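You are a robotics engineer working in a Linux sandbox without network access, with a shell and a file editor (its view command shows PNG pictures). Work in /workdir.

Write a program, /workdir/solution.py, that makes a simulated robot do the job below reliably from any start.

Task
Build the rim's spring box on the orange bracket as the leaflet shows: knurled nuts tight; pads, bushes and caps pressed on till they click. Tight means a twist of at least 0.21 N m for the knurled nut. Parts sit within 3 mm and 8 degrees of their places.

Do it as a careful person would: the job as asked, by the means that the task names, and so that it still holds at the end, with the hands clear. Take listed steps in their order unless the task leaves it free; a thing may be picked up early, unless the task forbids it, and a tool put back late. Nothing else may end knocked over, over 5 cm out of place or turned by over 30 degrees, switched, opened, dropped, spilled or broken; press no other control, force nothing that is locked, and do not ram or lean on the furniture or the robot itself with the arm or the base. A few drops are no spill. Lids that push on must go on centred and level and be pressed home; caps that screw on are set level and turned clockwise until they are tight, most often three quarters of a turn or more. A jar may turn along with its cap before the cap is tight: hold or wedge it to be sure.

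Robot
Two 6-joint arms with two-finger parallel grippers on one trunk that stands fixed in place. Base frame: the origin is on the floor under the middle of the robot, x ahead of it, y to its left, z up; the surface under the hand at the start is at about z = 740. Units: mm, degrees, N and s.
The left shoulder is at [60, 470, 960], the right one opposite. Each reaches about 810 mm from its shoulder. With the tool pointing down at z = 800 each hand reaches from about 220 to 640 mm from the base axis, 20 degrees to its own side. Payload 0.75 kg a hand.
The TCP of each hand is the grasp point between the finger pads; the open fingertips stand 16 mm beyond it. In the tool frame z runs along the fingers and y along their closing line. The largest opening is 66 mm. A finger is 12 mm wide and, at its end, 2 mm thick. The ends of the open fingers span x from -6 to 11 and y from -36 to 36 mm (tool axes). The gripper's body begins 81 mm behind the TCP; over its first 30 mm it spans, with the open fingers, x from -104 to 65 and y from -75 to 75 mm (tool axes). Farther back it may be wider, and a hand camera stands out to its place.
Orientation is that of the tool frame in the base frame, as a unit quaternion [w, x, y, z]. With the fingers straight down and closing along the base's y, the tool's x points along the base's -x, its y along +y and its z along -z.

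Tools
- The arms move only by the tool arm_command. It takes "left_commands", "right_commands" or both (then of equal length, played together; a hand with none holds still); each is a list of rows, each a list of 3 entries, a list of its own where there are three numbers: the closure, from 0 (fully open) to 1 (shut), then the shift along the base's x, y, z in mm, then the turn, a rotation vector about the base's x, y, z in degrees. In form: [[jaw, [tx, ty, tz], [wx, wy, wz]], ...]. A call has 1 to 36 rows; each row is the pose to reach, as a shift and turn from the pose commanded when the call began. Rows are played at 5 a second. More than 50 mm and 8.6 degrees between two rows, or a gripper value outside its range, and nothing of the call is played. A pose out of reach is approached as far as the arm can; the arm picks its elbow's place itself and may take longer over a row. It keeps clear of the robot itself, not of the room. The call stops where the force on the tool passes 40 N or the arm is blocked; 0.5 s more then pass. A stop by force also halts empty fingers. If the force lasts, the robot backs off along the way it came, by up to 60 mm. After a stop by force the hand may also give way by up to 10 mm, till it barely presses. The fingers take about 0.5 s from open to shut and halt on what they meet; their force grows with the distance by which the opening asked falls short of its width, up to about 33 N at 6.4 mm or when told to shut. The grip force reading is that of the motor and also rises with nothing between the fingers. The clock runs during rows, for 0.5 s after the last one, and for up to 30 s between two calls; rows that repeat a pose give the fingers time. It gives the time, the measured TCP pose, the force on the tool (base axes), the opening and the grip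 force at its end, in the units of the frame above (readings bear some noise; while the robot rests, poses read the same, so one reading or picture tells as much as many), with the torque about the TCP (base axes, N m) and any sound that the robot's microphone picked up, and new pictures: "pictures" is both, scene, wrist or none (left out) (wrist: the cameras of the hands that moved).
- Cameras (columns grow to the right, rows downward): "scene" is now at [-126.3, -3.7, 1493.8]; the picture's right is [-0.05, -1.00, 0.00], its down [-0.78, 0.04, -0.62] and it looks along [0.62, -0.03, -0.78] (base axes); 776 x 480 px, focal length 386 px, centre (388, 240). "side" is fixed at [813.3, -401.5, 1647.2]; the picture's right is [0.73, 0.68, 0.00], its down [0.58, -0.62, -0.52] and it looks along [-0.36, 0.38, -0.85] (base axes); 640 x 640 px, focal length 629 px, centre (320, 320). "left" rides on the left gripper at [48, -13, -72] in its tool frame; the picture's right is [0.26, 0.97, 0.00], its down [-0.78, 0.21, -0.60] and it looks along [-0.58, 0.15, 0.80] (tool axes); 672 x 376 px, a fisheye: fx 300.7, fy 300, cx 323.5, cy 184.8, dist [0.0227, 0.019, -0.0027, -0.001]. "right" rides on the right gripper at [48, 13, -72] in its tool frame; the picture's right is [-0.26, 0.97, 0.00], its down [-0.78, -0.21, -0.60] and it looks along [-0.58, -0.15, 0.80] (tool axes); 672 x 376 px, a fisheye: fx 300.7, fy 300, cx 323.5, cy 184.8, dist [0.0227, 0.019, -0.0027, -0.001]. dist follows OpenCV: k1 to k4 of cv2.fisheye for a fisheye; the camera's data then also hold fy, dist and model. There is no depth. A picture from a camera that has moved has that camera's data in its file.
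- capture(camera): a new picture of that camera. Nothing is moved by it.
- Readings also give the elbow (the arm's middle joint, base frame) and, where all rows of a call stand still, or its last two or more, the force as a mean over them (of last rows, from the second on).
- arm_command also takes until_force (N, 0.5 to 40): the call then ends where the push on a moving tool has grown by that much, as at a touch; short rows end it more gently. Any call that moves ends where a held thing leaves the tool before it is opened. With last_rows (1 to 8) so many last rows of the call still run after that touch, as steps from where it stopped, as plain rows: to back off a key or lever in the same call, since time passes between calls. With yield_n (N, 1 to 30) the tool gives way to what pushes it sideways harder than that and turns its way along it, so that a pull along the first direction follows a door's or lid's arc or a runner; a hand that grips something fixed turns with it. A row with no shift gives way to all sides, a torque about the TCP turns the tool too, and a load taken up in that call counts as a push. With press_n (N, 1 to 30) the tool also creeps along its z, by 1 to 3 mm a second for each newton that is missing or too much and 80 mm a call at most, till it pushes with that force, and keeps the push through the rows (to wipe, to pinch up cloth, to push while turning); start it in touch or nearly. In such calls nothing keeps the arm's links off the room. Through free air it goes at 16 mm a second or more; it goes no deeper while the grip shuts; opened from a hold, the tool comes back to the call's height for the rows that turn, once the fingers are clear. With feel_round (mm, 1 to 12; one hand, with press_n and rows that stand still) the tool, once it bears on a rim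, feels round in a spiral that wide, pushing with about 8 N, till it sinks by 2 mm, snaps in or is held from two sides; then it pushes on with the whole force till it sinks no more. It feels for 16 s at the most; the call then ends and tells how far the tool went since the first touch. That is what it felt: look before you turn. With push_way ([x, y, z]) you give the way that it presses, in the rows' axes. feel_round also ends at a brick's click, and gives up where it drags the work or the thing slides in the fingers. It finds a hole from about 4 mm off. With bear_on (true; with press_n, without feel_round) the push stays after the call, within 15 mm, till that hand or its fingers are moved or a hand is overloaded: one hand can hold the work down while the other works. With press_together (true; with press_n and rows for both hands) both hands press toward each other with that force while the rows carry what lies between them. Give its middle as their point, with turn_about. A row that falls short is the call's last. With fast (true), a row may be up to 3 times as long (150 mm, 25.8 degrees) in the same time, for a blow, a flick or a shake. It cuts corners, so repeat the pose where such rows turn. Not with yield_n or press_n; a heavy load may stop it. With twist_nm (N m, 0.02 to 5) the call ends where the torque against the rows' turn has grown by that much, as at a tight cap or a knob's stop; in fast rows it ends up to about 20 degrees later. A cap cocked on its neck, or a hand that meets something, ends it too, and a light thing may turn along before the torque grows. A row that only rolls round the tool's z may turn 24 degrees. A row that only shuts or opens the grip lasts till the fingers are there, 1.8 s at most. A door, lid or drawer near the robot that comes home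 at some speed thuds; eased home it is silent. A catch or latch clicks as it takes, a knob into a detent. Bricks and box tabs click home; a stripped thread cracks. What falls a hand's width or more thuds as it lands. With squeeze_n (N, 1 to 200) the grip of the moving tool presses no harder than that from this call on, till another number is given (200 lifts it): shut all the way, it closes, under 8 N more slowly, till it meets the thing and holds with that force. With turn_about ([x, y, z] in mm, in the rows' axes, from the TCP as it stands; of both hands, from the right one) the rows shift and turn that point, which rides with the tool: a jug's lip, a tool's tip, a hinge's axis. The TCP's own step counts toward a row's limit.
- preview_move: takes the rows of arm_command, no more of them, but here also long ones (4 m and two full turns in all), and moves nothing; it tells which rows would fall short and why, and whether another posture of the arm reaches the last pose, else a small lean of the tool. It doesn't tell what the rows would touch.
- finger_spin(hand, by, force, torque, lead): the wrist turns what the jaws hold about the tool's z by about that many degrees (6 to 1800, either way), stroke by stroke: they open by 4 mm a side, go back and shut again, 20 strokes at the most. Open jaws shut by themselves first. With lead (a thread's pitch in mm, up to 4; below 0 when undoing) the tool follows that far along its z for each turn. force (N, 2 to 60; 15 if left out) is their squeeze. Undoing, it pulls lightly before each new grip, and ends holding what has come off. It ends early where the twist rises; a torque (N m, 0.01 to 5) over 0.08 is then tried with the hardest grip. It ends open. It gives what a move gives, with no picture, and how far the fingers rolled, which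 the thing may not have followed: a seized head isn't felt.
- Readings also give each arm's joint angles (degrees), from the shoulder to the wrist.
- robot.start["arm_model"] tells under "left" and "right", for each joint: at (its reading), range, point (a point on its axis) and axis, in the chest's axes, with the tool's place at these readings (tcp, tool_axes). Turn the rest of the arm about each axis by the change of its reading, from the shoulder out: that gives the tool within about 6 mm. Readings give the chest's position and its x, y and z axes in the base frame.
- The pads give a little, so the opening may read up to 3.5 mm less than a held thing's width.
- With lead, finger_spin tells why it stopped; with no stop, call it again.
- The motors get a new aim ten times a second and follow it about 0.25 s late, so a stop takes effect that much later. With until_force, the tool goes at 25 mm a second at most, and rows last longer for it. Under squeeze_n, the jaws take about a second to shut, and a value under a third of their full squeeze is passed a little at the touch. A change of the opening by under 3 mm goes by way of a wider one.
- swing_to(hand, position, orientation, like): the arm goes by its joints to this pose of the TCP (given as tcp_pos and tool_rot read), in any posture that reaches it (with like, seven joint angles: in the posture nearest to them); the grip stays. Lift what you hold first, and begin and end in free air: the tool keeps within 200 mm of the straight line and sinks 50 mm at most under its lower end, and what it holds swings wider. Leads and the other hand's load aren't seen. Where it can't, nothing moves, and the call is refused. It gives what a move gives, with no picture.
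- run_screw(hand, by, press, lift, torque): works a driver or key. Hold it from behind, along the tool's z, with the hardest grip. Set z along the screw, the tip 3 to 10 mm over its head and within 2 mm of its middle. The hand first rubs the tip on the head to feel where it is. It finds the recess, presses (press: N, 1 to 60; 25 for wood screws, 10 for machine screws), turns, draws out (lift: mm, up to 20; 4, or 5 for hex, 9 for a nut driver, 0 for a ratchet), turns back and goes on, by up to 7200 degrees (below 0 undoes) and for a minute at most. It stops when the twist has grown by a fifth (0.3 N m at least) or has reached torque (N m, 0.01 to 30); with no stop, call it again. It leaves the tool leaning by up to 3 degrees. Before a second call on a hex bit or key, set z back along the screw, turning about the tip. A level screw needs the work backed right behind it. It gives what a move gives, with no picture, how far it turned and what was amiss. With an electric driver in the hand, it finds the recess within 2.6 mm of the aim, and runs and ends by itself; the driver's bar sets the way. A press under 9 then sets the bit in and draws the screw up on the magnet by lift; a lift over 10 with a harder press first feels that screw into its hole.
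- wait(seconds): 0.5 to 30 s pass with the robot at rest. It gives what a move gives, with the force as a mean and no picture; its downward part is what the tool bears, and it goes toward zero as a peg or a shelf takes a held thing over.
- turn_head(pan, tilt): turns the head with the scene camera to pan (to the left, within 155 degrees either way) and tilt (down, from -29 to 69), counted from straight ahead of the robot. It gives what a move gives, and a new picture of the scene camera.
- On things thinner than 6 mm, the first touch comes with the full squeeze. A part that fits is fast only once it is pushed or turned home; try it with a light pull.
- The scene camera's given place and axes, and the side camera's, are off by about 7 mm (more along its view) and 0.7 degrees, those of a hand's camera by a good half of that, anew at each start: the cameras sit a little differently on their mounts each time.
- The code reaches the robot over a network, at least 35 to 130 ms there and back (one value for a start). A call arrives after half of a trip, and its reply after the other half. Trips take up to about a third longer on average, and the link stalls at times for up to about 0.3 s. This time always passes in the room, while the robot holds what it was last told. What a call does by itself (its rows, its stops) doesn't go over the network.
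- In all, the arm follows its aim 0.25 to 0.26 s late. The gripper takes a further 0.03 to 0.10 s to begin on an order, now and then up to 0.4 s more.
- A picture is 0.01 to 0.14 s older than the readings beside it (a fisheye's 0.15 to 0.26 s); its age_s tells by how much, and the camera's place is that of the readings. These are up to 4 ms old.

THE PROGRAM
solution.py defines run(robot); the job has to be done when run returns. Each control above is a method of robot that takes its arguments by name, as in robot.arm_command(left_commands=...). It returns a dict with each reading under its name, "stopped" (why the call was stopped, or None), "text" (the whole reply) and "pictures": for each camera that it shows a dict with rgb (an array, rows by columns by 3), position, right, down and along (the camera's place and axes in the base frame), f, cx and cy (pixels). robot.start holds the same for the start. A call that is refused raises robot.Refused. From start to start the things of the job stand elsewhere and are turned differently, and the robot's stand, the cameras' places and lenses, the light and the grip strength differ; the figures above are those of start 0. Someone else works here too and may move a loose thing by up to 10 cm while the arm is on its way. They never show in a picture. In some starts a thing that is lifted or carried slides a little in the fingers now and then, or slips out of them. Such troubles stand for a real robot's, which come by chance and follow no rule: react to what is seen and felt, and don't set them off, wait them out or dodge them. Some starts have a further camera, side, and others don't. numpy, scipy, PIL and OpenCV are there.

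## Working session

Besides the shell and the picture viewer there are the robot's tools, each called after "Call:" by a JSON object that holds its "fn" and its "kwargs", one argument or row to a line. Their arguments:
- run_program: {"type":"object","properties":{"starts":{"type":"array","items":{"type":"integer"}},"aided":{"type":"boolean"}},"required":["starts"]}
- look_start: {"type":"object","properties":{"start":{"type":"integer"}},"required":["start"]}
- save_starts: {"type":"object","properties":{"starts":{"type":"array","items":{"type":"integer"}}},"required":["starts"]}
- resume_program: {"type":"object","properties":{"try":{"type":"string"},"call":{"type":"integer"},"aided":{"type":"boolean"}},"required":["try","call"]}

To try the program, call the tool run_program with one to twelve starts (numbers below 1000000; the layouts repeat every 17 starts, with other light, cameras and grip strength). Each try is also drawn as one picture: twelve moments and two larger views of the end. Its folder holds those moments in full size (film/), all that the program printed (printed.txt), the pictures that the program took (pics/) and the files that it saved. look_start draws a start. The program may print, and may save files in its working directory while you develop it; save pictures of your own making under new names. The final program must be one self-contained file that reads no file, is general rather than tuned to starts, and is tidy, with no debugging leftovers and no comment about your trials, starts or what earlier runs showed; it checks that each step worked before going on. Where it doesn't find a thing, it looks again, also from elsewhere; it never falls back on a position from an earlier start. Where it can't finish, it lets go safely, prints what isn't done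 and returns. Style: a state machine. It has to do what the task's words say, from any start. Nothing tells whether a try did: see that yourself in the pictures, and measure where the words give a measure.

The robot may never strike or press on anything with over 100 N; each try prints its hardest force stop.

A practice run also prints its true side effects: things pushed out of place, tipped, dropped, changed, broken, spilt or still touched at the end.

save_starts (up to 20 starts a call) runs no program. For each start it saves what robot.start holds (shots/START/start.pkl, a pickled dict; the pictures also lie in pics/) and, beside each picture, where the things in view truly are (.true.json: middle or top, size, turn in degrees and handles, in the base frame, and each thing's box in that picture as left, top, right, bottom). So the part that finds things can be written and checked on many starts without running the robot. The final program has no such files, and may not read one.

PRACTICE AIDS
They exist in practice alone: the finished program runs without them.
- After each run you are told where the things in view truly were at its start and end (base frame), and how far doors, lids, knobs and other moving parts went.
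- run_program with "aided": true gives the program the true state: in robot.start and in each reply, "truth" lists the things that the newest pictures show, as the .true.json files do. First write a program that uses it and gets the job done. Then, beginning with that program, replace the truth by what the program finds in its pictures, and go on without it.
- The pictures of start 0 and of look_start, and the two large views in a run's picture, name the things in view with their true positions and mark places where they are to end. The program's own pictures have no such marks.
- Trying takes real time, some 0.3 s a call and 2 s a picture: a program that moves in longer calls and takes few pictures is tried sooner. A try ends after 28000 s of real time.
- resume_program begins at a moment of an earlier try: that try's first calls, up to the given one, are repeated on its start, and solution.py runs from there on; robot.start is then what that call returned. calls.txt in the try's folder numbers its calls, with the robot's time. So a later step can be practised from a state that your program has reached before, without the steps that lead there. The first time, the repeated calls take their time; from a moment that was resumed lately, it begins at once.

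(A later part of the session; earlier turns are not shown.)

```bash
cd /workdir; cat src/f_plans.py; sed -n 1,200p src/g_job.py
```

```text
from e_world import *  #dev

# ----------------------------------------------------------------------------
# Planning
# ----------------------------------------------------------------------------

LIFTING_RADIUS = 520.0
BEARABLE_COST = 130.0


def footprint(slab, step=12.0):
    """Points round the edge of a base plate."""
    return np.vstack([a + np.outer(np.linspace(0, 1, 2 + int(length(b - a) / step)), b - a)
                      for a, b, _, _ in slab.edges if a[2] == b[2] > 0])


def plates(world, but):
    """The base plates of all sites but one."""
    return [solid for site, place in world.places.items() if site not in (but, 'table')
            for solid in placed(world.solids(site)[:1], place)]


def free_spot(world, spot):
    """The place (x, y, heading) nearest to a spot at which the bracket keeps off the trays."""
    others, edge = plates(world, 'bracket'), footprint(SITE_SHAPES['bracket'][0]) * [1, 1, 0.5]
    changes = np.array([(x, y, 0) for x in range(-12, 1, 3) for y in range(-9, 10, 3)], float)
    room = clearance(others, np.array([carry(standing(*(spot + change)), edge) for change in changes]))
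    return spot + changes[np.argmin((changes ** 2).sum(1) + 4 * np.maximum(12 - room, 0) ** 2)]


def slide_path(world, goal):
    """Places of the bracket from where it stands to goal (x, y, heading), keeping off the trays."""
    start = world.places['bracket']
    first = np.array([start[0, 3], start[1, 3], heading(start)])
    others = plates(world, 'bracket')
    edge = footprint(SITE_SHAPES['bracket'][0]) * [1, 1, 0.5]
    changes = np.array([(0, y, a) for y in range(-39, 40, 3) for a in range(-21, 22, 3)], float)
    effort = ((changes[:, None] - changes) ** 2).sum(2) * 0.05
    count = max(2, int(abs(goal[0] - first[0]) / 15))
    straight = [first + (np.asarray(goal) - first) * (k + 1) / count for k in range(count)]
    middle = len(changes) // 2
    cost, choices = np.where(np.arange(len(changes)) == middle, 0, np.inf), []
    for spot in straight:
        points = np.array([carry(standing(*(spot + change)), edge) for change in changes])
        total = cost + effort
        choices.append(total.argmin(1))
        cost = total.min(1) + np.maximum(25 - clearance(others, points), 0) ** 2 * 0.1
    index, path = middle, []
    for spot, choice in zip(straight[::-1], choices[::-1]):
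        path.insert(0, standing(*(spot + changes[index])))
        index = choice[index]
    return path


def tow_path(world):
    """Places of the rocker on its way round the trays to where the left arm can lift it."""
    start = world.places['rocker']
    others = plates(world, 'rocker')
    edge = footprint(KINDS['rocker'].solids[0]) * [1, 1, 0.5]
    options = []
    for angle in range(80, 181, 10):
        for count in range(12):
            path = [shifted(start, rot(z=angle)[:, 0] * 30 * k) for k in range(count + 1)]
            inward = (SHOULDERS['left'] - carry(path[-1], FIN)) * [1, 1, 0]
            rest = max(length(inward) - LIFTING_RADIUS, 0)
            path += [shifted(path[-1], unit(inward) * d) for d in np.linspace(0, rest, int(rest / 30) + 2)[1:]]
            room = clearance(others, np.array([carry(place, edge) for place in path[1:]])).min()
            options.append((30 * count + rest + 40 * max(18 - room, 0), path[1:]))
    return min(options, key=lambda option: option[0])[1]


def standing(x, y, turn):
    return frame((x, y, TABLE_Z), rot(z=turn))


def strain(side, reads):
    """Cost of each of some poses for an arm: infinite out of its range, least upright and in the middle of it."""
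    def angle(a, b):
        return np.degrees(np.arccos(np.clip((a * b).sum(-1), -1, 1)))

    along = reads[:, :3, 2]
    wrist = reads[:, :3, 3] - HAND_LENGTH * along - SHOULDERS[side]
    reach = np.linalg.norm(wrist, axis=1)
    droop = (np.arccos(np.minimum(reach / ARM_LENGTH, 1)) - np.arcsin(wrist[:, 2] / reach))[:, None]
    ahead = unit(wrist * [1, 1, 0])
    forearm = np.cos(droop) * ahead - np.sin(droop) * UP
    hinge = unit(np.cross(forearm, along))
    swivel, bend, roll = angle(hinge, np.cross(UP, ahead)), angle(forearm, along), angle(hinge, reads[:, :3, 1])
    tilt = angle(along, -UP)
    cost = (np.maximum(reach - 560, 0) / 10) ** 2 + (np.maximum(28 - bend, 0) / 4) ** 2 + roll * 0.03 + tilt * 0.25
    possible = (reach < FULL_STRETCH - 3) & (reach > 250) & (swivel < 80) & (bend > 12) & (bend < 116) & (roll < 140) & (tilt < 62)
    return np.where(possible, cost, np.inf)


def crowding(things, bounds, body, tools):
    """Cost of each of some tool poses for how near the gripper's body comes to things, which lie within bounds."""
    wanted = 9.0
    points = np.vstack([carry(tool, body) for tool in tools])
    x, y, z = points.T.copy()
    lows, highs = bounds[:, 0] - wanted, bounds[:, 1] + wanted
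    room = np.full(len(tools), wanted)
    for k in np.flatnonzero(((lows < points.max(0)) & (highs > points.min(0))).all(1)):
        near = np.flatnonzero((z < highs[k, 2]) & (x > lows[k, 0]) & (x < highs[k, 0]) & (y > lows[k, 1]) & (y < highs[k, 1]))
        if len(near):
            tool, point = np.divmod(near, len(body))
            underfoot = (bounds[k, 1, 2] < carry(tools[0], TIP)[2] + 1) & (body[point, 2] > TIP[2] - 8)
            np.minimum.at(room, tool, things[k].distance(carry(inv(things[k].pose), points[near])) + wanted * underfoot)
    return (wanted - room) * 3 + np.maximum(2 - room, 0) * 30


def best_approach(world, hand, site, part, seat, hold, rise=0.0):
    """The best turn about its own axis for a part that is to be at seat in some hold; and its cost."""
    bearing = world.bearing(hand, site)
    seats = seat @ part.kind.turns
    costs = np.maximum(strain(hand.side, bearing.read(seats @ hold)),
                       strain(hand.side, bearing.read(frame(10 * UP) @ seats @ frame(rise * UP) @ hold)))
    best = (seat, np.inf)
    if np.isinf(costs).all():
        return best
    things = [solid for solid in world.around(site, part) if not isinstance(solid, Hole)]
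    bounds = np.array([bounds_of(solid) for solid in things])
    body = np.vstack([gripper_points(hand.side, part.kind.width + more) for more in (0, 12)])
    for batch in np.array_split(np.argsort(costs), max(len(costs) // 6, 1)):
        if costs[batch[0]] >= best[1]:
            break
        total = costs[batch] + crowding(things, bounds, body, seats[batch] @ hold)
        best = min(best, (seats[batch[np.argmin(total)]], total.min()), key=lambda option: option[1])
    return best


def choose_hold(world, hand, part, holds, seat=None, rise=0.0):
    """The hold that suits both where a part lies and its seat, the part's pose turned to suit that, and the cost."""
    options = []
    for hold, penalty in holds:
        turned, cost = best_approach(world, hand, part.site, part, part.pose, hold)
        cost += penalty
        if seat is not None and part.kind.is_round and np.isfinite(cost):
            cost += best_approach(world, hand, 'bracket', part, seat, hold, rise)[1]
        options.append((hold, turned, cost))
        if len(options) > 2 and options[-3][2] < min(options[-2][2], cost, 15):
            break
    return min(options, key=lambda option: option[2])


def berths(world, part):
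    """Ways for a part to stand or lie on the table, at places well apart that leave room for the fingers."""
    points = np.array([(x, y, 8.0) for x in range(280, 531, 25) for y in range(-325, 326, 25)])
    things = [solid for solid in world.around('table', part) if solid.paint != 'table']
    room = clearance(things, points[:, None]) - part.kind.height / 2
    spots = []
    for k in np.argsort(0.03 * np.abs(points[:, 1]) - np.minimum(room, 60)):
        if room[k] > 20 and all(length(points[k, :2] - spot[:2, 3]) > 90 for spot in spots):
            spots.append(frame(points[k] * [1, 1, 0]))
    return [spot @ rest for spot in spots[:8] for rest in part.kind.rests(60) if rest[2, 2] > -0.5]


def plan_regrasp(world, hands, part, onward):
    """The first of up to three moves by which a part gets to lie handy, on the table.

    onward gives the cost of going on from a pose there. Gives the hand, its hold, where it is to lay
    the part, and the hold that it ends in: the part may tip by one step as it is set down.
    """
    holds = part.kind.tumbling_holds()
    poses = berths(world, part)

    def costs(site, pose):
        return [[best_approach(world, hand, site, part, pose, hold)[1] for hold in holds] for hand in hands]

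    take = np.array([costs('table', berth) for berth in poses])
    tipped = np.array([np.roll(take, -tip, 2) + 15 * abs(tip) for tip in (-1, 0, 1)])
    leave, rest = tipped.min(0), np.array([onward(berth) for berth in poses])
    for _ in range(2):
        rest = np.minimum(rest, 60 + (take + (leave + rest[:, None, None]).min(0)).min((1, 2)))
    total = costs(part.site, part.pose) + leave + rest[:, None, None]
    berth, hand, hold = best = np.unravel_index(np.argmin(total), total.shape)
    log('regrasp', hands[hand].side, 'hold', 15 * hold, 'tip', np.argmin(tipped[:, berth, hand, hold]) - 1, poses[berth][:3, 3], poses[berth][:3, 2], 'total', total[best], 'rest', rest[berth])  #dev
    if total[best] > 3 * BEARABLE_COST:
        raise Trouble(f'no hand can get at the {part.name}')
    last = (hold + np.argmin(tipped[:, berth, hand, hold]) - 1) % len(holds)
    return hands[hand], holds[hold], poses[berth], holds[last]
from f_plans import *  #dev

# ----------------------------------------------------------------------------
# Skills
# ----------------------------------------------------------------------------

HEAD_ANGLES = [(0.0, 48.0), (-12.0, 56.0), (12.0, 42.0)]
# By how many degrees the bracket turns in the fingers, for each mm of the way and each mm of the pull's lever.
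SLEW = 0.003
# Parts that may tip in the fingers when they bear on a stud's end, and then seem to have entered.
TIPPING = ('rocker', 'washer')


class Missing(Trouble):
    """A part is not where it was thought to be."""


def squared(pose):
    """A part's pose in the tool's frame, once the fingers have turned it square to their faces."""
    nearest = pose[:3, np.argmax(np.abs(pose[1, :3]))]
    if abs(pose[1, 2]) < 0.7 and abs(nearest[1]) < 0.999:
        return pose
    turn = Rotation.align_vectors([[0, np.sign(nearest[1]), 0]], [nearest])[0].as_matrix()
    return frame(TIP - turn @ TIP, turn) @ pose


class Job:
    """What the two hands can do with the kit."""

    def __init__(self, robot):
        self.link = Link(robot)
        self.hands = {side: Hand(self.link, side) for side in SHOULDERS}
        self.world = World(self.link)
        self.doubts = []

    def other(self, hand):
        return self.hands['left' if hand.side == 'right' else 'right']

    # Looking

    def survey(self):
        """Find all sites anew with the head, from other angles if need be; gives the picture."""
        for hand in self.hands.values():
            hand.park()
            hand.bearings.clear()
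        for pan, tilt in HEAD_ANGLES:
            picture = self.world.head_picture(pan, tilt)
            missing = self.world.survey(picture)
            if not missing:
                return picture
        raise Trouble(f'the {missing[0]} is not to be seen')

    def look(self, hand, site, doubt=3.0):
        picture = hand.photograph()
        seen = self.world.sight(hand, site, picture, doubt)
        if seen is None:
            raise Trouble(f'the {site} is not where it was')
        return picture, seen

    def viewpoint(self, hand, site, point, distance, turn=0.0):
        """A pose, clear of everything, from which the hand sees a point of a site between its open fingers."""
        bearing, things = self.world.bearing(hand, site), self.world.around(site)
        target, body = carry(bearing.place, point), gripper_points(hand.side, FULL_OPENING)
        heading_out = rot(z=outward(hand.side, target))
        for more in (0, 20, 40, 70, 110):
            spot = (-5 if distance > 100 else -25, 0, distance + more)
            views = [tool_at(target, heading_out @ rot(y=-lean) @ pointing(turn), spot) for lean in range(0, 46, 5)]
            view = next((view for view in views if stretch(hand.side, view) < EASY_STRETCH), views[-1])
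            if clearance(things, carry(bearing.local(view), body)) > 18:
                break
        return view

    def get_bearing(self, hand, site, point):
        """Have a first look at a site from well above, if this hand has not seen it yet."""
        bearing = self.world.bearing(hand, site)
        if not bearing.known and site != 'table':
            hand.travel(self.viewpoint(hand, site, point, 115))
            self.look(hand, site, 30)
        return bearing

    def rehearse(self, hand, tool):
        """Look at the bracket with the open hand from a pose in which a load will hide much of it."""
        hand.opening = FULL_OPENING
        bearing = self.get_bearing(hand, 'bracket', HINGE)
        hand.travel(bearing.read(tool))
        self.look(hand, 'bracket', 8)

    def inspect(self, hand, part, seat, span):
        """How far along its axis, within a span, a part sits from its seat; None if it is not there."""
        picture, seen = self.look(hand, 'bracket', 8)
        hiders = hand.in_view() + placed(self.world.solids('bracket', part), seen)
        half, guess = np.ptp(span) / 2, seen @ seat @ frame(np.mean(span) * UP)
        found, fit = find_part(picture, part.kind.face, frame(), guess, hiders, (1.5, 1.5, half, 0, 0, 0), (0.7, 0.7, half, 1, 1, 1))
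        log('INSPECT', part.name, untwist(inv(seen @ seat) @ found), round(fit.share, 2), round(fit.cover, 2), truth(part.name))  #dev
        if part.name == 'spring' and fit.share < 0.5:
            return CUP_RIM if fit.cover > 0.75 else None
        off = (inv(seen @ seat) @ found)[2, 3]
        return off if fit.share > 0.4 and fit.cover > 0.4 and off > min(span[0] + 1, -5) else None

    def look_for(self, hand, part, point, distance, turn=0.0):
        """Look round a point of the table for a part; gives finds as (score, site, pose), best first."""
        world = self.world
        hand.opening = FULL_OPENING
        hand.travel(self.viewpoint(hand, 'table', point, distance, turn))
        picture = hand.photograph()
        away = {site: clearance(world.solids(site)[:1], carry(world.seen_from(site, 'table'), [point]))
                for site in world.places if site != 'table' and world.solids(site)}
        if min(away.values()) < 130:
            world.sight(hand, min(away, key=away.get), picture, 8)
        views = {site: world.expect(hand, site) for site in (*away, 'table')}
        scene = hand.in_view() + world.scene(views)
        finds = []
        for _, site, foot in world.leads(picture, views, scene, part.kind):
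            if distance > 100 or length(carry(world.seen_from('table', site), foot) - point) < 25 + part.kind.height / 2:
                score, pose = identify(picture, part.kind, views[site] @ frame(foot), scene)
                finds.append((score, site, inv(views[site]) @ pose))
        finds.sort(key=lambda find: -find[0])
        log('LOOK FOR', part.name, np.array(point), distance, [(round(s, 2), site, world.on_table(site, p, part).round().tolist(), p[:3, 2].round(1).tolist()) for s, site, p in finds], truth(part.name), keep('hunt', picture, [(part.kind.solids, views[site] @ p, scene) for _, site, p in finds], views=views, scene=scene, name=part.name, places=world.places.copy(), floors={s: world.floors(s) for s in views if s != 'table'}))  #dev
        return finds

    def confirm(self, part, site, pose):
        """Look closely at a find, along its axis if it lies; gives whether it is the part, and notes where."""
        for _ in range(2):
            point = self.world.on_table(site, pose, part)
            hand, turn = self.nearer_hand(point), 0.0
            axis = self.world.seen_from('table', site)[:3, :3] @ pose[:3, 2]
            if abs(axis[2]) < 0.5:
                turn = wrap(2 * (np.degrees(np.arctan2(axis[1], axis[0])) - outward(hand.side, point))) / 2
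            finds = self.look_for(hand, part, point, 60 + 0.25 * part.kind.height, turn)
            if not finds or finds[0][0] < 0.55:
                return False
            _, site, pose = finds[0]
            if abs(pose[2, 2]) > 0.5:
                break
        part.site, part.pose, part.strayed = site, pose, True
        return True

    def nearer_hand(self, point):
        """The hand on a point's side of the table, with the other one out of its way."""
        hand = self.hands['left' if point[1] > 0 else 'right']
        self.other(hand).park()
        return hand

    def still_there(self, part):
        """Whether a part lies just where it is thought to."""
        point = self.world.on_table(part.site, part.pose, part)
        hand = self.nearer_hand(point)
        hand.opening = FULL_OPENING
        hand.travel(self.viewpoint(hand, 'table', point, 60 + 0.25 * part.kind.height))
        try:
            return self.locate(hand, part, part.kind.tumbling_holds()[0], True) > 0.6
        except Trouble:
            return False

    def hunt(self, part, last):
        """Look for a stray part: where the head sees something like it, round its last place, then all over."""
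        world, picture = self.world, self.survey()
        views = {site: inv(picture.told) @ place for site, place in world.places.items()}
        scene = world.scene(views) + [placed([HAND_BULK], inv(picture.told) @ hand.pose)[0] for hand in self.hands.values()]
        leads = [(score, carry(world.seen_from('table', site), foot))
                 for score, site, foot in world.leads(picture, views, scene, part.kind)]
        leads.sort(key=lambda lead: length(lead[1] - last) / 800 - lead[0])
        log('HUNT', part.name, last, [(round(float(s), 2), p.round().tolist()) for s, p in leads], keep('head', picture, [], views=views, scene=world.scene(views), name=part.name, places=world.places.copy(), floors={s: world.floors(s) for s in views if s != 'table'}))  #dev
        points = [point for _, point in leads[:1]] + [last] + [point for _, point in leads[1:]]
        points += [np.array([x, y, 0.0]) for y in (-220, -1, 220) for x in (330, 560)]
        for k, point in enumerate(points):
            if all(length(point - earlier) > 40 for earlier in points[:k]):
                finds = self.look_for(self.nearer_hand(point), part, point, 125)
                if any(self.confirm(part, site, pose) for score, site, pose in finds[:2] if score > 0.4):
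                    return True
        return False

    # Moving the bracket

    def bracket_places(self):
        """Where the bracket stands by what each hand has seen of it since the survey."""
        bearings = [hand.bearings.get('bracket') for hand in self.hands.values()]
        return [self.world.places['bracket'] @ inv(bearing.first) @ bearing.place
                for bearing in bearings if bearing and bearing.known]

    def drag(self, goal):
        """Take the bracket by a lug, beside its hole and the hinge, and slide it to a spot (x, y, heading)."""
        world, place = self.world, self.world.places['bracket']
        x, z, opening = (-35.5, 31, 20) if world.part('rocker').fitted else (-39.5, 23, 36)
        forward, leftward = goal[:2] - place[:2, 3]
        lugs = sorted((('left', 52), ('right', -52)),
                      key=lambda lug: abs(heading(place) + SLEW * (x * leftward - lug[1] * forward)))
        grips = [(self.hands[side], tool_at((x, y, z), pointing(0, lean))) for lean in range(0, 50, 3) for side, y in lugs]
        hand, grip = next((pair for pair in grips if stretch(pair[0].side, place @ pair[1]) < EASY_STRETCH), grips[-1])
        log('drag', hand.side, rotvec(grip[:3, :3] @ pointing(0).T))  #dev
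        bearing = world.bearing(hand, 'bracket')
        hand.opening = 36
        hand.travel(bearing.read(shifted(grip, (-20, 0, 85))))
        self.look(hand, 'bracket', 30)
        hand.move(bearing.read(shifted(grip, (0, 0, 38))))
        self.look(hand, 'bracket')
        hand.opening = opening
        hand.move(bearing.read(grip), pace=6)
        hand.settle(bearing.read(grip), 2.0, 2.0)
        hand.jaws(0, squeeze_n=200)
```

```bash
cd /workdir; sed -n 200,470p src/g_job.py
```

```text
        hand.jaws(0, squeeze_n=200)
        log('gap', hand.gap)  #dev
        self.look(hand, 'bracket')
        hand.offset = bearing.place[:3, 3] - place[:3, 3]
        body = gripper_points(hand.side, opening)
        path = [p for p in slide_path(world, goal) if clearance(ROOM[1:], carry(p @ grip, body)) > 14]
        held, sag = inv(bearing.place) @ hand.pose, hand.sag
        for want in path + path[-1:]:
            want = shifted(want, hand.offset)
            now = hand.pose @ inv(held)
            level = frame(now[:3, 3] * [1, 1, 0] + bearing.place[2, 3] * UP, rot(z=heading(now)))
            hand.move(want @ inv(bearing.place) @ level @ held, pace=8, learn=0.5)
            now = hand.pose @ inv(held)
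            bearing.place = frame(now[:3, 3], rot(z=heading(now)))
            self.look(hand, 'bracket', 8)
            log('lag', want[:2, 3], offset_of(want, bearing.place), 'sag', hand.sag - sag)  #dev
        hand.sag = sag
        hand.relax()
        hand.jaws(opening)
        hand.rise(30)

    # Taking a part

    def locate(self, hand, part, hold, first):
        """Look at a part from the hand that is about to take it, and correct its place; gives how well it fits."""
        picture, seen = self.look(hand, part.site, 8 if first else 3)
        if part.site == part.name:
            return 1.0
        pivot = inv(part.pose) @ frame(carry(part.pose @ hold, TIP))
        hiders = hand.in_view() + placed(self.world.solids(part.site, part), seen)
        turn = 2.0 if abs(part.pose[2, 2]) < 0.5 else 0.0
        doubt, slack = (6, 6, 0, 0, 0, 0), (4, 4, 0.3, turn / 2, turn / 2, turn)
        if part.strayed:
            slack = (20, 20, 2 if part.site == 'table' else 0.5, turn / 4, turn / 4, 4 * turn)
            doubt = (27 if part.site == 'table' else 9,) * 2 + (0, 0, 0, 3 * turn) if first else doubt
        found, fit = find_part(picture, part.kind.solids, pivot, seen @ part.pose, hiders, doubt, slack)
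        if fit.share < 0.45 or fit.cover < 0.2:
            raise Missing(f'the {part.name} is not where it was')
        part.pose = inv(seen) @ found
        return fit.share

    def pick(self, hand, part, hold):
        """Take a part in a hold, and measure how it sits in the fingers."""
        world, site, width = self.world, part.site, part.kind.width
        hand.opening = width + (14 if part.strayed else 22)
        bearing = self.get_bearing(hand, site, carry(part.pose @ hold, TIP))
        hand.travel(bearing.read(part.pose @ hold @ frame(-42 * UP)))
        self.locate(hand, part, hold, True)
        hand.move(bearing.read(part.pose @ hold @ frame(-24 * UP)), pace=6)
        self.locate(hand, part, hold, False)
        by_touch = part.strayed and part.name == 'washer'
        goal = bearing.read(shifted(part.pose @ hold, 4 * by_touch * UP))
        hand.move(goal, pace=6, learn=0.7)
        hand.settle(goal, 1.2, 1.4)
        if by_touch:
            hand.dip(8, TIP)
        hand.jaws(0, rows=5, squeeze_n=30)
        log('gap', hand.gap, hand.reading('gripper_force'))  #dev
        if not max(width - 4, 2) < hand.gap < width + (3 if part.kind.is_round else 10):
            raise Missing(f'the {part.name} was missed')
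        lying, part.site, part.strayed, hand.load = part.pose, hand.side, False, part

        def take_over():
            off = carry(inv(bearing.local(hand.pose)) @ lying @ hold, TIP) - TIP
            part.pose = frame(off * [1, 0, 1]) @ squared(inv(hold))
            log('  off', off)  #dev

        take_over()
        if site != part.name:
            picture = hand.photograph()
            if part.name != 'pin' and world.sight(hand, site, picture) is not None:
                take_over()
            self.weigh_up(hand, picture, 0.5)

    def tow(self, hand):
        """Slide the held rocker toward the shoulder, which cannot lift it at a long reach."""
        bearing, sag = hand.bearings['rocker'], hand.sag
        offset = bearing.place @ inv(self.world.places['rocker'])
        for place in tow_path(self.world):
            bearing.place = offset @ place
            tools = [bearing.read(hold) for hold, _ in FIN_HOLDS]
            want = next((T for T in tools if stretch(hand.side, T) < EASY_STRETCH), tools[-1])
            hand.move(want, pace=8, learn=0.3)
            hand.sag = np.clip(hand.sag, sag - 0.8, sag + 0.8)
            log('tow', place[:2, 3], offset_of(want, hand.pose), hand.sag - sag, hand.reading('force'))  #dev
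        hand.load.pose = inv(FIN_HOLDS[0][0])
        for _ in range(2):
            hand.move(shifted(want, 40 * UP), pace=8)
        self.weigh_up(hand, hand.photograph(), 4.0)

    def weigh_up(self, hand, picture, slip):
        """Measure how the part sits in the fingers, in which it may have slid by slip; gives whether it was found."""
        part = hand.load
        if not hand.holding:
            raise Trouble(f'the {part.name} has left the fingers')
        pivot = inv(part.pose) @ frame(TIP - [0, 0, 4])
        long = part.name in ('rocker', 'pin')
        swing = 2 * slip if part.name == 'rocker' else 0
        slack = (1 + slip, 0.2 + swing / 5, slip, 0.3 + swing, slip * (0.6 if part.name == 'pin' else 1), 0.3 + 0.5 * long)
        search = (3 + slip, 0, 1.5 + slip, swing, 2 * slip * long, 0)
        down = unit(hand.pose[2, :3] * [-1, 0, -1])
        slides = range(6, 31 if part.name in ('spring', 'rocker') else 7, 6)
        trials = [(0, (0,) * 6), (0, search)] + [(slid, search) for slid in slides if slip >= 2]
        trials += [(0, (3, 0, 3, 12, 15, 0))] * (swing >= 2)
        best, pose = 0.35, part.pose
        for slid, doubt in trials:
            guess = hand.mount @ shifted(part.pose, slid * down)
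            found, fit = find_part(picture, part.kind.solids, pivot, guess, hand.fingers_in_view(), doubt, slack)
            if fit.share > best + 0.1 * bool(slid):
                best, pose = fit.share + 0.08, inv(hand.mount) @ found
            if best > 0.8:
                break
        log('  in hand', part.name, untwist(pose @ inv(part.pose)), round(best - 0.08, 2))  #dev
        part.pose = pose
        return best > 0.6

    # Bringing a part to its seat

    def tool_for(self, hand, seat, rise=0.0):
        """The tool's reading that has the held part so far along its axis from a seat."""
        return self.world.bearing(hand, 'bracket').read(seat @ frame(rise * UP) @ inv(hand.load.pose))

    def off_seat(self, hand, seat):
        """Where the held part is in its seat's frame, by the readings."""
        return inv(seat) @ self.world.bearing(hand, 'bracket').local(hand.pose) @ hand.load.pose

    def axis(self, hand, seat):
        return self.world.bearing(hand, 'bracket').place[:3, :3] @ seat[:3, 2]

    def view(self, hand, doubt=3.0, slip=0.3):
        """Measure anew where the held part is over the bracket; gives False if it may have tipped in the fingers."""
        if hand.load.name == 'rocker':
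            found = self.weigh_up(hand, hand.photograph(), slip)
            return self.watch(hand, doubt) or found
        return self.weigh_up(hand, self.look(hand, 'bracket', doubt)[0], slip) or hand.load.name not in TIPPING

    def watch(self, hand, doubt):
        """Correct a hand's bearing by where the other hand sees its load, which hides the bracket from it."""
        watcher, bearing, part = self.other(hand), self.world.bearing(hand, 'bracket'), hand.load
        picture, seen = self.look(watcher, 'bracket', 8)
        tool = seen @ bearing.local(hand.pose)
        hiders = watcher.in_view() + placed(fingers(hand.gap), tool) + placed(self.world.solids('bracket'), seen)
        reach = min(doubt, 15)
        found, fit = find_part(picture, part.kind.solids, frame(FIN), tool @ part.pose, hiders,
                               (reach, reach, reach / 3, 0, 0, 0), (reach, reach, 2, 0.7, 0.7, 2))
        log('WATCH', untwist(inv(tool @ part.pose) @ found), round(fit.share, 2), 'sees', untwist(inv(seen) @ found), truth('rocker'), truth('bracket'), [(x['name'], x.get('yaw'), x.get('tilt')) for x in (TRUTH[0] or []) if x['name'].endswith(('rocker', 'bracket'))])  #dev
        if fit.share > 0.6:
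            bearing.learn(hand.pose, inv(seen) @ found @ inv(part.pose))
        return fit.share > 0.6

    def carry_to(self, hand, seat, rise):
        """Bring the held part near the start of its way to the seat; gives the seat, turned to suit the hand."""
        world, part = self.world, hand.load
        seat, cost = best_approach(world, hand, 'bracket', part, seat, inv(part.pose), rise)
        log('place', rotvec((seat @ inv(part.pose))[:3, :3] @ pointing(0).T), round(cost, 0))  #dev
        known = world.bearing(hand, 'bracket').known
        hand.travel(shifted(self.tool_for(hand, seat, rise + 12 * np.sign(rise)), (15 if known else 30) * UP))
        self.view(hand, 8 if known else 30, 2.0)
        return seat

    def line_up(self, hand, seat, rise, nose):
        """Set the held part's nose just before the entry, on the line along which it will be fed; gives the miss."""
        for gap, within in ((10, 2.0), (7, 0.6), (7, 0.7), (7, 0.9)):
            point = carry(hand.load.pose, nose * UP)
            way = hand.arc(point) if seat[2, 2] > 0.9 else self.axis(hand, seat) * np.sign(rise)
            hand.settle(shifted(self.tool_for(hand, seat, rise), gap * way), within, 0.45 * gap, point, way)
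            self.view(hand)
            point = carry(hand.load.pose, nose * UP)
            miss = carry(hand.pose, point) - carry(self.tool_for(hand, seat, rise), point)
            log('line up', round(length(np.cross(miss, way)), 1), round(miss @ way, 1), rotvec(self.off_seat(hand, seat)[:3, :3]))  #dev
            if length(np.cross(miss, way)) < 0.8:
                break
        return length(np.cross(miss, way))

    def feed(self, hand, seat, rise, learn=0.0):
        """Move the held part along its axis to so far from the seat; gives where it got to."""
        hand.move(self.tool_for(hand, seat, rise), pace=5, learn=learn)
        off = self.off_seat(hand, seat)
        log('feed', round(rise, 1), off[:3, 3], rotvec(off[:3, :3]), hand.reading('force'))  #dev
        return off[2, 3]

    def push(self, hand, seat, rise, amount):
        force = hand.push(-np.sign(rise) * self.axis(hand, seat), amount, hand.load.pose[:3, 3])
        off = self.off_seat(hand, seat)  #dev
        log('push', amount, round(force, 1), off[:3, 3], rotvec(off[:3, :3]), hand.reading('force'))  #dev
        return force

    def engage(self, hand, seat, rise, nose, bite, patience):
        """Get the held part past the entry of its seat by bite mm; after patience misses the hand feels for it."""
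        out = np.sign(rise)

        def in_line():
            return length(carry(self.off_seat(hand, seat), nose * UP)[:2]) < 4

        def entered():
            return self.link.clicked or ((rise - self.off_seat(hand, seat)[2, 3]) * out > bite and in_line())

        for misses in range(5):
            if self.line_up(hand, seat, rise, nose) > 2.5:
                continue
            if seat[2, 2] > 0.9:
                hand.dip(self.off_seat(hand, seat)[2, 3] - rise + bite + 1.5, hand.load.pose[:3, 3])
                log('dip', self.off_seat(hand, seat)[:3, 3], hand.reading('force'))  #dev
            else:
                self.feed(hand, seat, rise - (bite + 2) * out)
            if in_line() and not entered():
                self.push(hand, seat, rise, 5)
            upright = hand.load.name not in TIPPING or self.view(hand, 4, 1.0)
            log('MISSED at', self.off_seat(hand, seat)[:3, 3], upright) if not (upright and entered()) else 0  #dev
            if upright and in_line() and not entered() and misses >= patience:
                hand.feel_round(-out * self.axis(hand, seat), 6)
                log('felt', self.off_seat(hand, seat)[:3, 3])  #dev
                upright = self.view(hand, 8, 1.0)
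            if upright and entered():
                return
            hand.relax()
            self.withdraw(hand, seat, rise)
            self.view(hand, 8, 2.0)
        raise Trouble(f'the {hand.load.name} does not go on')

    def slide(self, hand, seat, end):
        """Lead the engaged part on to so far from the seat, or till it sticks."""
        at = self.off_seat(hand, seat)[2, 3]
        way = np.sign(end - at)
        for stop in np.linspace(at, end, int(abs(end - at) / 22) + 2)[1:]:
            if (stop - self.feed(hand, seat, stop)) * way > 7:
                break

    def withdraw(self, hand, seat, rise):
        """Lead the held part straight back out of its seat, if it is in there."""
        off, out = self.off_seat(hand, seat)[:3, 3], np.sign(rise)
        if length(off[:2]) < 25 and (off[2] - rise) * out < 5:
            hand.move(shifted(hand.pose, (rise + 14 * out - off[2]) * self.axis(hand, seat)), pace=5, learn=0)

    # Letting go

    def let_go(self, hand, pose, site='bracket', room=9):
        """Open the fingers while they still bear on the part a little, since a pull would draw it off again."""
        part = hand.load
        hand.relax(0.5)
        hand.jaws(part.kind.width + room, squeeze_n=200)
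        part.site, part.pose, hand.load = site, pose, None
        hand.relax()

    def lay_down(self, hand, berths, hold=None):
        """Put the held part on the table, in the handiest of some poses there."""
        part = hand.load
        hold = inv(part.pose) if hold is None else hold
        berth, _ = min((best_approach(self.world, hand, 'table', part, berth, hold) for berth in berths),
                       key=lambda option: option[1])
        tool = self.world.bearing(hand, 'table').read(berth @ hold)
        hand.travel(shifted(tool, 30 * UP))
        hand.settle(shifted(tool, 12 * UP), 5, 3)
        hand.dip(hand.pose[2, 3] - tool[2, 3] + 5, TIP)
        log('laid', offset_of(hand.pose, tool), hand.reading('force'))  #dev
        self.let_go(hand, berth, 'table')
        part.strayed = True
        hand.move(hand.pose @ frame(-40 * UP), pace=8)

    def come_clear(self, hand):
        """Open an empty hand a little and lift it off whatever it is at."""
        if not hand.parked:
            hand.jaws(min(hand.gap + 14, FULL_OPENING), squeeze_n=200)
            hand.rise()
```

```bash
cd /workdir; cat src/h_steps.py
```

```text
from g_job import *  #dev

# ----------------------------------------------------------------------------
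# The leaflet's steps
# ----------------------------------------------------------------------------

# Where the bracket is worked on (x, y, heading): within the left hand's upright reach, then within both hands'.
LEFT_SPOT = (300.0, 43.0, 0.0)
WORK_SPOT = (312.0, -13.0, 0.0)
PIN_SEAT = frame((HINGE[0], -66.0, 31.3), TO_LEFT)
# The least twist to be read at a tight nut, with room for the wrist's own friction, and the twist that is aimed at.
TIGHT_NM, AMPLE_NM = 0.25, 0.33


class Step:
    """A part that is let down over a stud.

    seat is its place on the bracket, and leeway by how much it may seem to stand off it. The hand
    aims at entry, which may be some mm short of the seat. rise is how far along its axis the part
    stands from entry as it enters, with the point nose mm from its origin, and bite how much farther
    it has surely entered. The hand lines it up anew patience times before it feels for the entry.
    Where the part hides the bracket, the open hand first has a look from the rehearsal pose.
    """

    spot, short, nose, bite, patience, rehearsal, leeway = WORK_SPOT, 0.0, 0.0, 2.5, 0, None, 3.0

    def __init__(self, name, side, seat, rise=None):
        self.name, self.side, self.seat, self.entry = name, side, seat, seat @ frame(self.short * UP)
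        self.rise = STUD_TOP - self.entry[2, 3] if rise is None else rise
        self.span = (-3, self.rise + self.short)

    def prepare(self, job, hand, part):
        """What has to be done before the part is taken."""
        job.other(hand).park()
        if self.rehearsal is not None:
            job.rehearse(hand, self.rehearsal)

    def lift(self, job, hand):
        hand.move(shifted(hand.pose, 30 * UP), pace=6)

    def steady(self, job):
        """What the other hand has to do while the part is fitted."""

    def fix(self, job, hand, seat):
        """Bring the part, which has entered, to its seat, and let go of it."""
        job.slide(hand, seat, -2)
        job.let_go(hand, seat)

    def secure(self, job, hand, part):
        """What is left to do once the part has been let go."""

    def is_home(self, job, off):
        """Whether a part that is seen so far off its seat is home."""
        return off * np.sign(self.rise) <= self.leeway

    def needs_taking(self, job, off):
        """Whether a part that stands so far off its seat has to be taken in the fingers again."""
        return off > self.leeway


class RockerStep(Step):
    """The rocker hides the studs from the hand that holds it, so the other hand watches from the side."""

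    bite, rehearsal = 5.5, frame((0, 0, STUD_TOP + 10)) @ FIN_HOLDS[0][0]
    lookout = frame((18, -185, 209), pointing(90, 35))

    def __init__(self):
        super().__init__('rocker', 'left', frame(ROCKER_SEAT * UP))

    def prepare(self, job, hand, part):
        hand.park()
        job.rehearse(job.other(hand), self.lookout)
        job.rehearse(hand, self.rehearsal)

    def lift(self, job, hand):
        job.tow(hand)


class SnapStep(Step):
    """A part that is pressed on till it clicks."""

    def __init__(self, name, side, seat, rise, spot=WORK_SPOT):
        super().__init__(name, side, seat, rise)
        self.spot = spot

    def press(self, job, hand, seat):
        """Press a little harder; gives the force."""
        return job.push(hand, seat, self.rise, 5)

    def fix(self, job, hand, seat):
        if not job.link.clicked:
            job.slide(hand, seat, -2)
        for _ in range(10):
            if job.link.clicked or self.press(job, hand, seat) > 30:
                break
        if not job.link.clicked:
            raise Trouble(f'the {self.name} does not click')
        job.let_go(hand, seat)

    def is_home(self, job, off):
        return job.link.clicked and super().is_home(job, off)

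    def needs_taking(self, job, off):
        return not job.link.clicked


class LooseStep(Step):
    """A part that is let go just short of its seat, and is got home without being taken again."""

    def fix(self, job, hand, seat):
        job.slide(hand, seat, 0)
        job.let_go(hand, self.seat)

    def needs_taking(self, job, off):
        return False

    def over_stud(self, job, hand, height, roll, point=TIP):
        """The upright tool's pose with a point of it on the stud's axis, rolled from facing outward."""
        bearing = job.world.bearing(hand, 'bracket')
        roll += outward(hand.side, carry(bearing.place, self.seat[:3, 3])) - heading(bearing.place)
        return bearing.read(tool_at((*self.seat[:2, 3], height), pointing(roll), point))


class StackStep(LooseStep):
    """A part of the spring's stack, which is shaken down by pinching if it stands high."""

    short, pinches = 5.0, 0

    def pinch(self, job, hand):
        """Pinch the spring crosswise, with the keeper if that is on, so that each drops into the part below."""
        self.pinches += 1
        hand.opening = 42
        for roll in ((-90, 0) if self.pinches % 2 else (45, -45)):
            tool = self.over_stud(job, hand, 65, roll)
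            hand.move(shifted(tool, 14 * UP), tool, pace=6)
            hand.settle(tool, 1.2, 1.5)
            hand.jaws(0, rows=5, squeeze_n=30)
            log('pinch gap', hand.gap, job.world.bearing(hand, 'bracket').local(hand.pose)[:3, 3])  #dev
            hand.jaws(42, squeeze_n=200)
        hand.rise(8)

    def secure(self, job, hand, part):
        if part.pose[2, 3] > self.seat[2, 3] + self.leeway:
            self.pinch(job, hand)


class SpringStep(StackStep):
    short = 0.0

    def fix(self, job, hand, seat):
        """The spring has much play on its stud, so it is lined up once more over the rim of its cup."""
        for _ in range(2):
            job.slide(hand, seat, CUP_RIM + 10)
            job.line_up(hand, seat, CUP_RIM, 0.0)
            hand.dip(job.off_seat(hand, seat)[2, 3] - 1, hand.load.pose[:3, 3])
            log('NEST dip', job.off_seat(hand, seat)[:3, 3], hand.reading('force'))  #dev
            if job.off_seat(hand, seat)[2, 3] < CUP_RIM - 2:
                break
        job.let_go(hand, self.seat, room=12)


class KeeperStep(StackStep):
    short, leeway = 4.0, 2.4

    def secure(self, job, hand, part):
        self.pinch(job, hand)


class WasherStep(StackStep):
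    patience = 2


class NutStep(LooseStep):
    short, leeway = 9.0, 5.0

    def grip(self, job, hand):
        """Roll the open hand back and shut it on the nut."""
        job.look(hand, 'bracket', 8)
        hand.roll(-155)
        bearing, point = job.world.bearing(hand, 'bracket'), TIP_ON_AXIS + (1.6, 0, 0)
        level = pointing(heading(bearing.local(hand.pose)) + 180)
        hand.settle(bearing.read(tool_at(self.seat[:3, 3] + 4.5 * UP, level, point)), 1.1, 2.5, point)
        hand.jaws(0, rows=5, squeeze_n=200)
        log('nut gap', hand.gap, carry(bearing.local(hand.pose), point))  #dev
        if hand.gap < 22:
            raise Missing('the nut is not on its stud')

    def stroke(self, job, hand, starting):
        """Turn the nut by one stroke, pressing it on if it has yet to take; gives whether it has stopped."""
        self.grip(job, hand)
        for _ in range(3 * starting):
            if hand.push(-UP, 4) > 5:
                break
        stopped = hand.roll(115, 10, twist_nm=0.17)
        if starting and not stopped:
            hand.relax()
        return bool(stopped)

    def tighten(self, hand):
        """Turn on by small steps till the twist is ample or the fingers slip; gives the highest twist."""
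        torques, peak = [0.0], 0.0
        while len(torques) < 11 and peak < AMPLE_NM and torques[-1] > peak - 0.06:
            hand.roll(hand.command[5] + (4.0 if torques[-1] < 0.15 else 2.0))
            torques.append(-hand.pose[:3, 2] @ hand.reading('torque'))
            peak = max(peak, np.mean(torques[-2:]), torques[-1] - 0.03)
        log('TORQUE', np.round(torques, 2).tolist(), round(peak, 3), truth('nut'))  #dev
        return peak

    def secure(self, job, hand, part):
        """Run the nut down its thread and tighten it."""
        hand.rise()
        hand.opening = 44
        hand.true_up()
        hand.travel(self.over_stud(job, hand, STUD_TOP + 12, 0, TIP_ON_AXIS))
        slips = 0
        for count in range(18):
            twist = self.tighten(hand) if self.stroke(job, hand, count < 2) else 0.0
            hand.jaws(44)
            slips += twist > 0.15
            if twist >= TIGHT_NM:
                return
            if slips == 4:
                return job.doubts.append(f'the fingers slip on a nut at {twist:.2f} N m')
        raise Trouble('the nut does not come to its seat')


class PinPusher:
    """The right hand, as it pushes the pin's head against its lug with its fingertips."""

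    opening = 7.0

    def __init__(self, job):
        self.job, self.hand, self.pin = job, job.hands['right'], job.world.part('pin')
        self.bearing = job.world.bearing(self.hand, 'bracket')

    def behind(self, off):
        """The tool's pose with the fingertips so far along the pin's axis from the seated head."""
        return tool_at(carry(PIN_SEAT, (0, 1.5, off)), pointing(90, 25), TIP_CORNER)

    def tips(self):
        """Where the fingertips are, from the middle of the seated head."""
        return carry(inv(PIN_SEAT) @ self.bearing.local(self.hand.pose), TIP_CORNER)

    def come_behind(self):
        off = (inv(PIN_SEAT) @ self.pin.pose)[2, 3]
        self.job.rehearse(self.hand, shifted(self.behind(off - 15), 18 * UP))
        seen = self.job.inspect(self.hand, self.pin, PIN_SEAT, (-90, 3))
        start = self.bearing.read(self.behind(min(off if seen is None else seen, 0) - 12))
        self.hand.move(shifted(start, 20 * UP))
        self.hand.jaws(self.opening)
        self.hand.move(start, pace=5, learn=0.7)
        self.hand.settle(start, 1.5, 2.0, TIP_CORNER)

    def push_home(self):
        """Push till the head stops, and stay there."""
        for _ in range(3):
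            if self.hand.gap > self.opening + 3 or length(self.tips()) > 20:
                self.come_behind()
            self.job.look(self.hand, 'bracket', 8)
            while self.tips()[2] < -1.2 and length(self.tips()[:2]) < 8:
                before = self.tips()[2]
                self.hand.move(self.bearing.read(self.behind(min(before + 18, 1.0))), pace=4, learn=0)
                self.job.look(self.hand, 'bracket', 8)
                log('push pin', self.tips(), self.hand.reading('force'), truth('pin'))  #dev
                if self.tips()[2] - before < min(-0.4 * before, 6):
                    break
            if abs(self.tips()[2]) < 3 and length(self.tips()[:2]) < 8:
                self.pin.pose = PIN_SEAT
                return
            self.leave()
        raise Trouble('the pin does not go home')

    def leave(self):
        self.hand.relax()
        self.hand.move(self.hand.pose @ frame((6, 0, -22)), pace=6)
        self.hand.jaws(FULL_OPENING)


class PinStep(LooseStep):
    """The pin goes in by its shank as far as the fingers can follow, and is pushed the rest of the way."""

    nose, patience, rehearsal, leeway = 135.5, 2, tool_at((-50, -135, 45), pointing(90, 10)), 3.5

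    def __init__(self):
        super().__init__('pin', 'right', PIN_SEAT, -52)
        self.entry, self.span = frame((HINGE[0], -137.5, HINGE[2]), TO_LEFT), (-90, 3)

    def fix(self, job, hand, seat):
        job.slide(hand, seat, 0)
        for _ in range(4):
            job.view(hand, 4, 2)
            off = job.off_seat(hand, seat)[2, 3]
            log('pin in', job.off_seat(hand, seat)[:3, 3])  #dev
            if off > -9:
                job.let_go(hand, seat @ frame(off * UP))
                return hand.rise(25)
            job.feed(hand, seat, min(off + 18, 0), learn=0.6)
        raise Trouble('the pin sticks in its hole')

    def secure(self, job, hand, part):
        pusher = PinPusher(job)
        pusher.push_home()
        pusher.leave()


class PinCapStep(SnapStep):
    """The right hand passes the cap over by way of the table, and backs the pin while the left one presses."""

    bite, patience, rehearsal, leeway = 4.0, 3, tool_at((-50, 90, 45), pointing(-90, 28)), 4.0

    def __init__(self):
        super().__init__('pin cap', 'left', frame((HINGE[0], 59.0, 31.0), TO_LEFT), 9)
        self.entry = shifted(self.seat, 0.9 * UP)

    def prepare(self, job, hand, part):
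        world, right = job.world, job.other(hand)
        if part.site == 'rack' and not part.strayed:
            hand.park()
            job.get_bearing(right, 'rack', part.pose[:3, 3])
            hold, part.pose, _ = choose_hold(world, right, part, CAP_END_HOLDS)
            job.pick(right, part, hold)
            right.rise(20)
            job.lay_down(right, [world.seen_from('table', 'bracket') @ frame((135, -10, 9), rot(z=30) @ TO_LEFT)])
        self.steady(job)
        job.rehearse(hand, self.rehearsal)

    def steady(self, job):
        PinPusher(job).push_home()

    def press(self, job, hand, seat):
        job.other(hand).push(job.axis(hand, seat), 4, TIP_CORNER)
        return super().press(job, hand, seat)

    def secure(self, job, hand, part):
        job.other(hand).relax()
        hand.rise(25)
        self.steady(job)
        PinPusher(job).leave()


def leaflet():
    def on(places, height):
        return [frame((x, y, height)) for x, y in places]

    return ([SnapStep('bush', 'left', seat, 4, LEFT_SPOT) for seat in on(CORNER_HOLES, 0)]
            + [SnapStep('pad', 'left', seat, 8, LEFT_SPOT) for seat in on(PEGS, 4)]
            + [RockerStep(), PinStep(), PinCapStep()]
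            + [Step('cup', 'left', seat) for seat in on(STUDS, 24.5)]
            + [SpringStep('spring', 'right', seat) for seat in on(STUDS, 28.5)]
            + [KeeperStep('keeper', 'right', seat) for seat in on(STUDS, 68.5)]
            + [WasherStep('washer', 'right', seat) for seat in on(STUDS, 81.5)]
            + [NutStep('nut', 'right', seat) for seat in on(STUDS, 83.5)]
            + [SnapStep('thread cap', 'right', seat, 10.7) for seat in on(STUDS, 97.3)])
```

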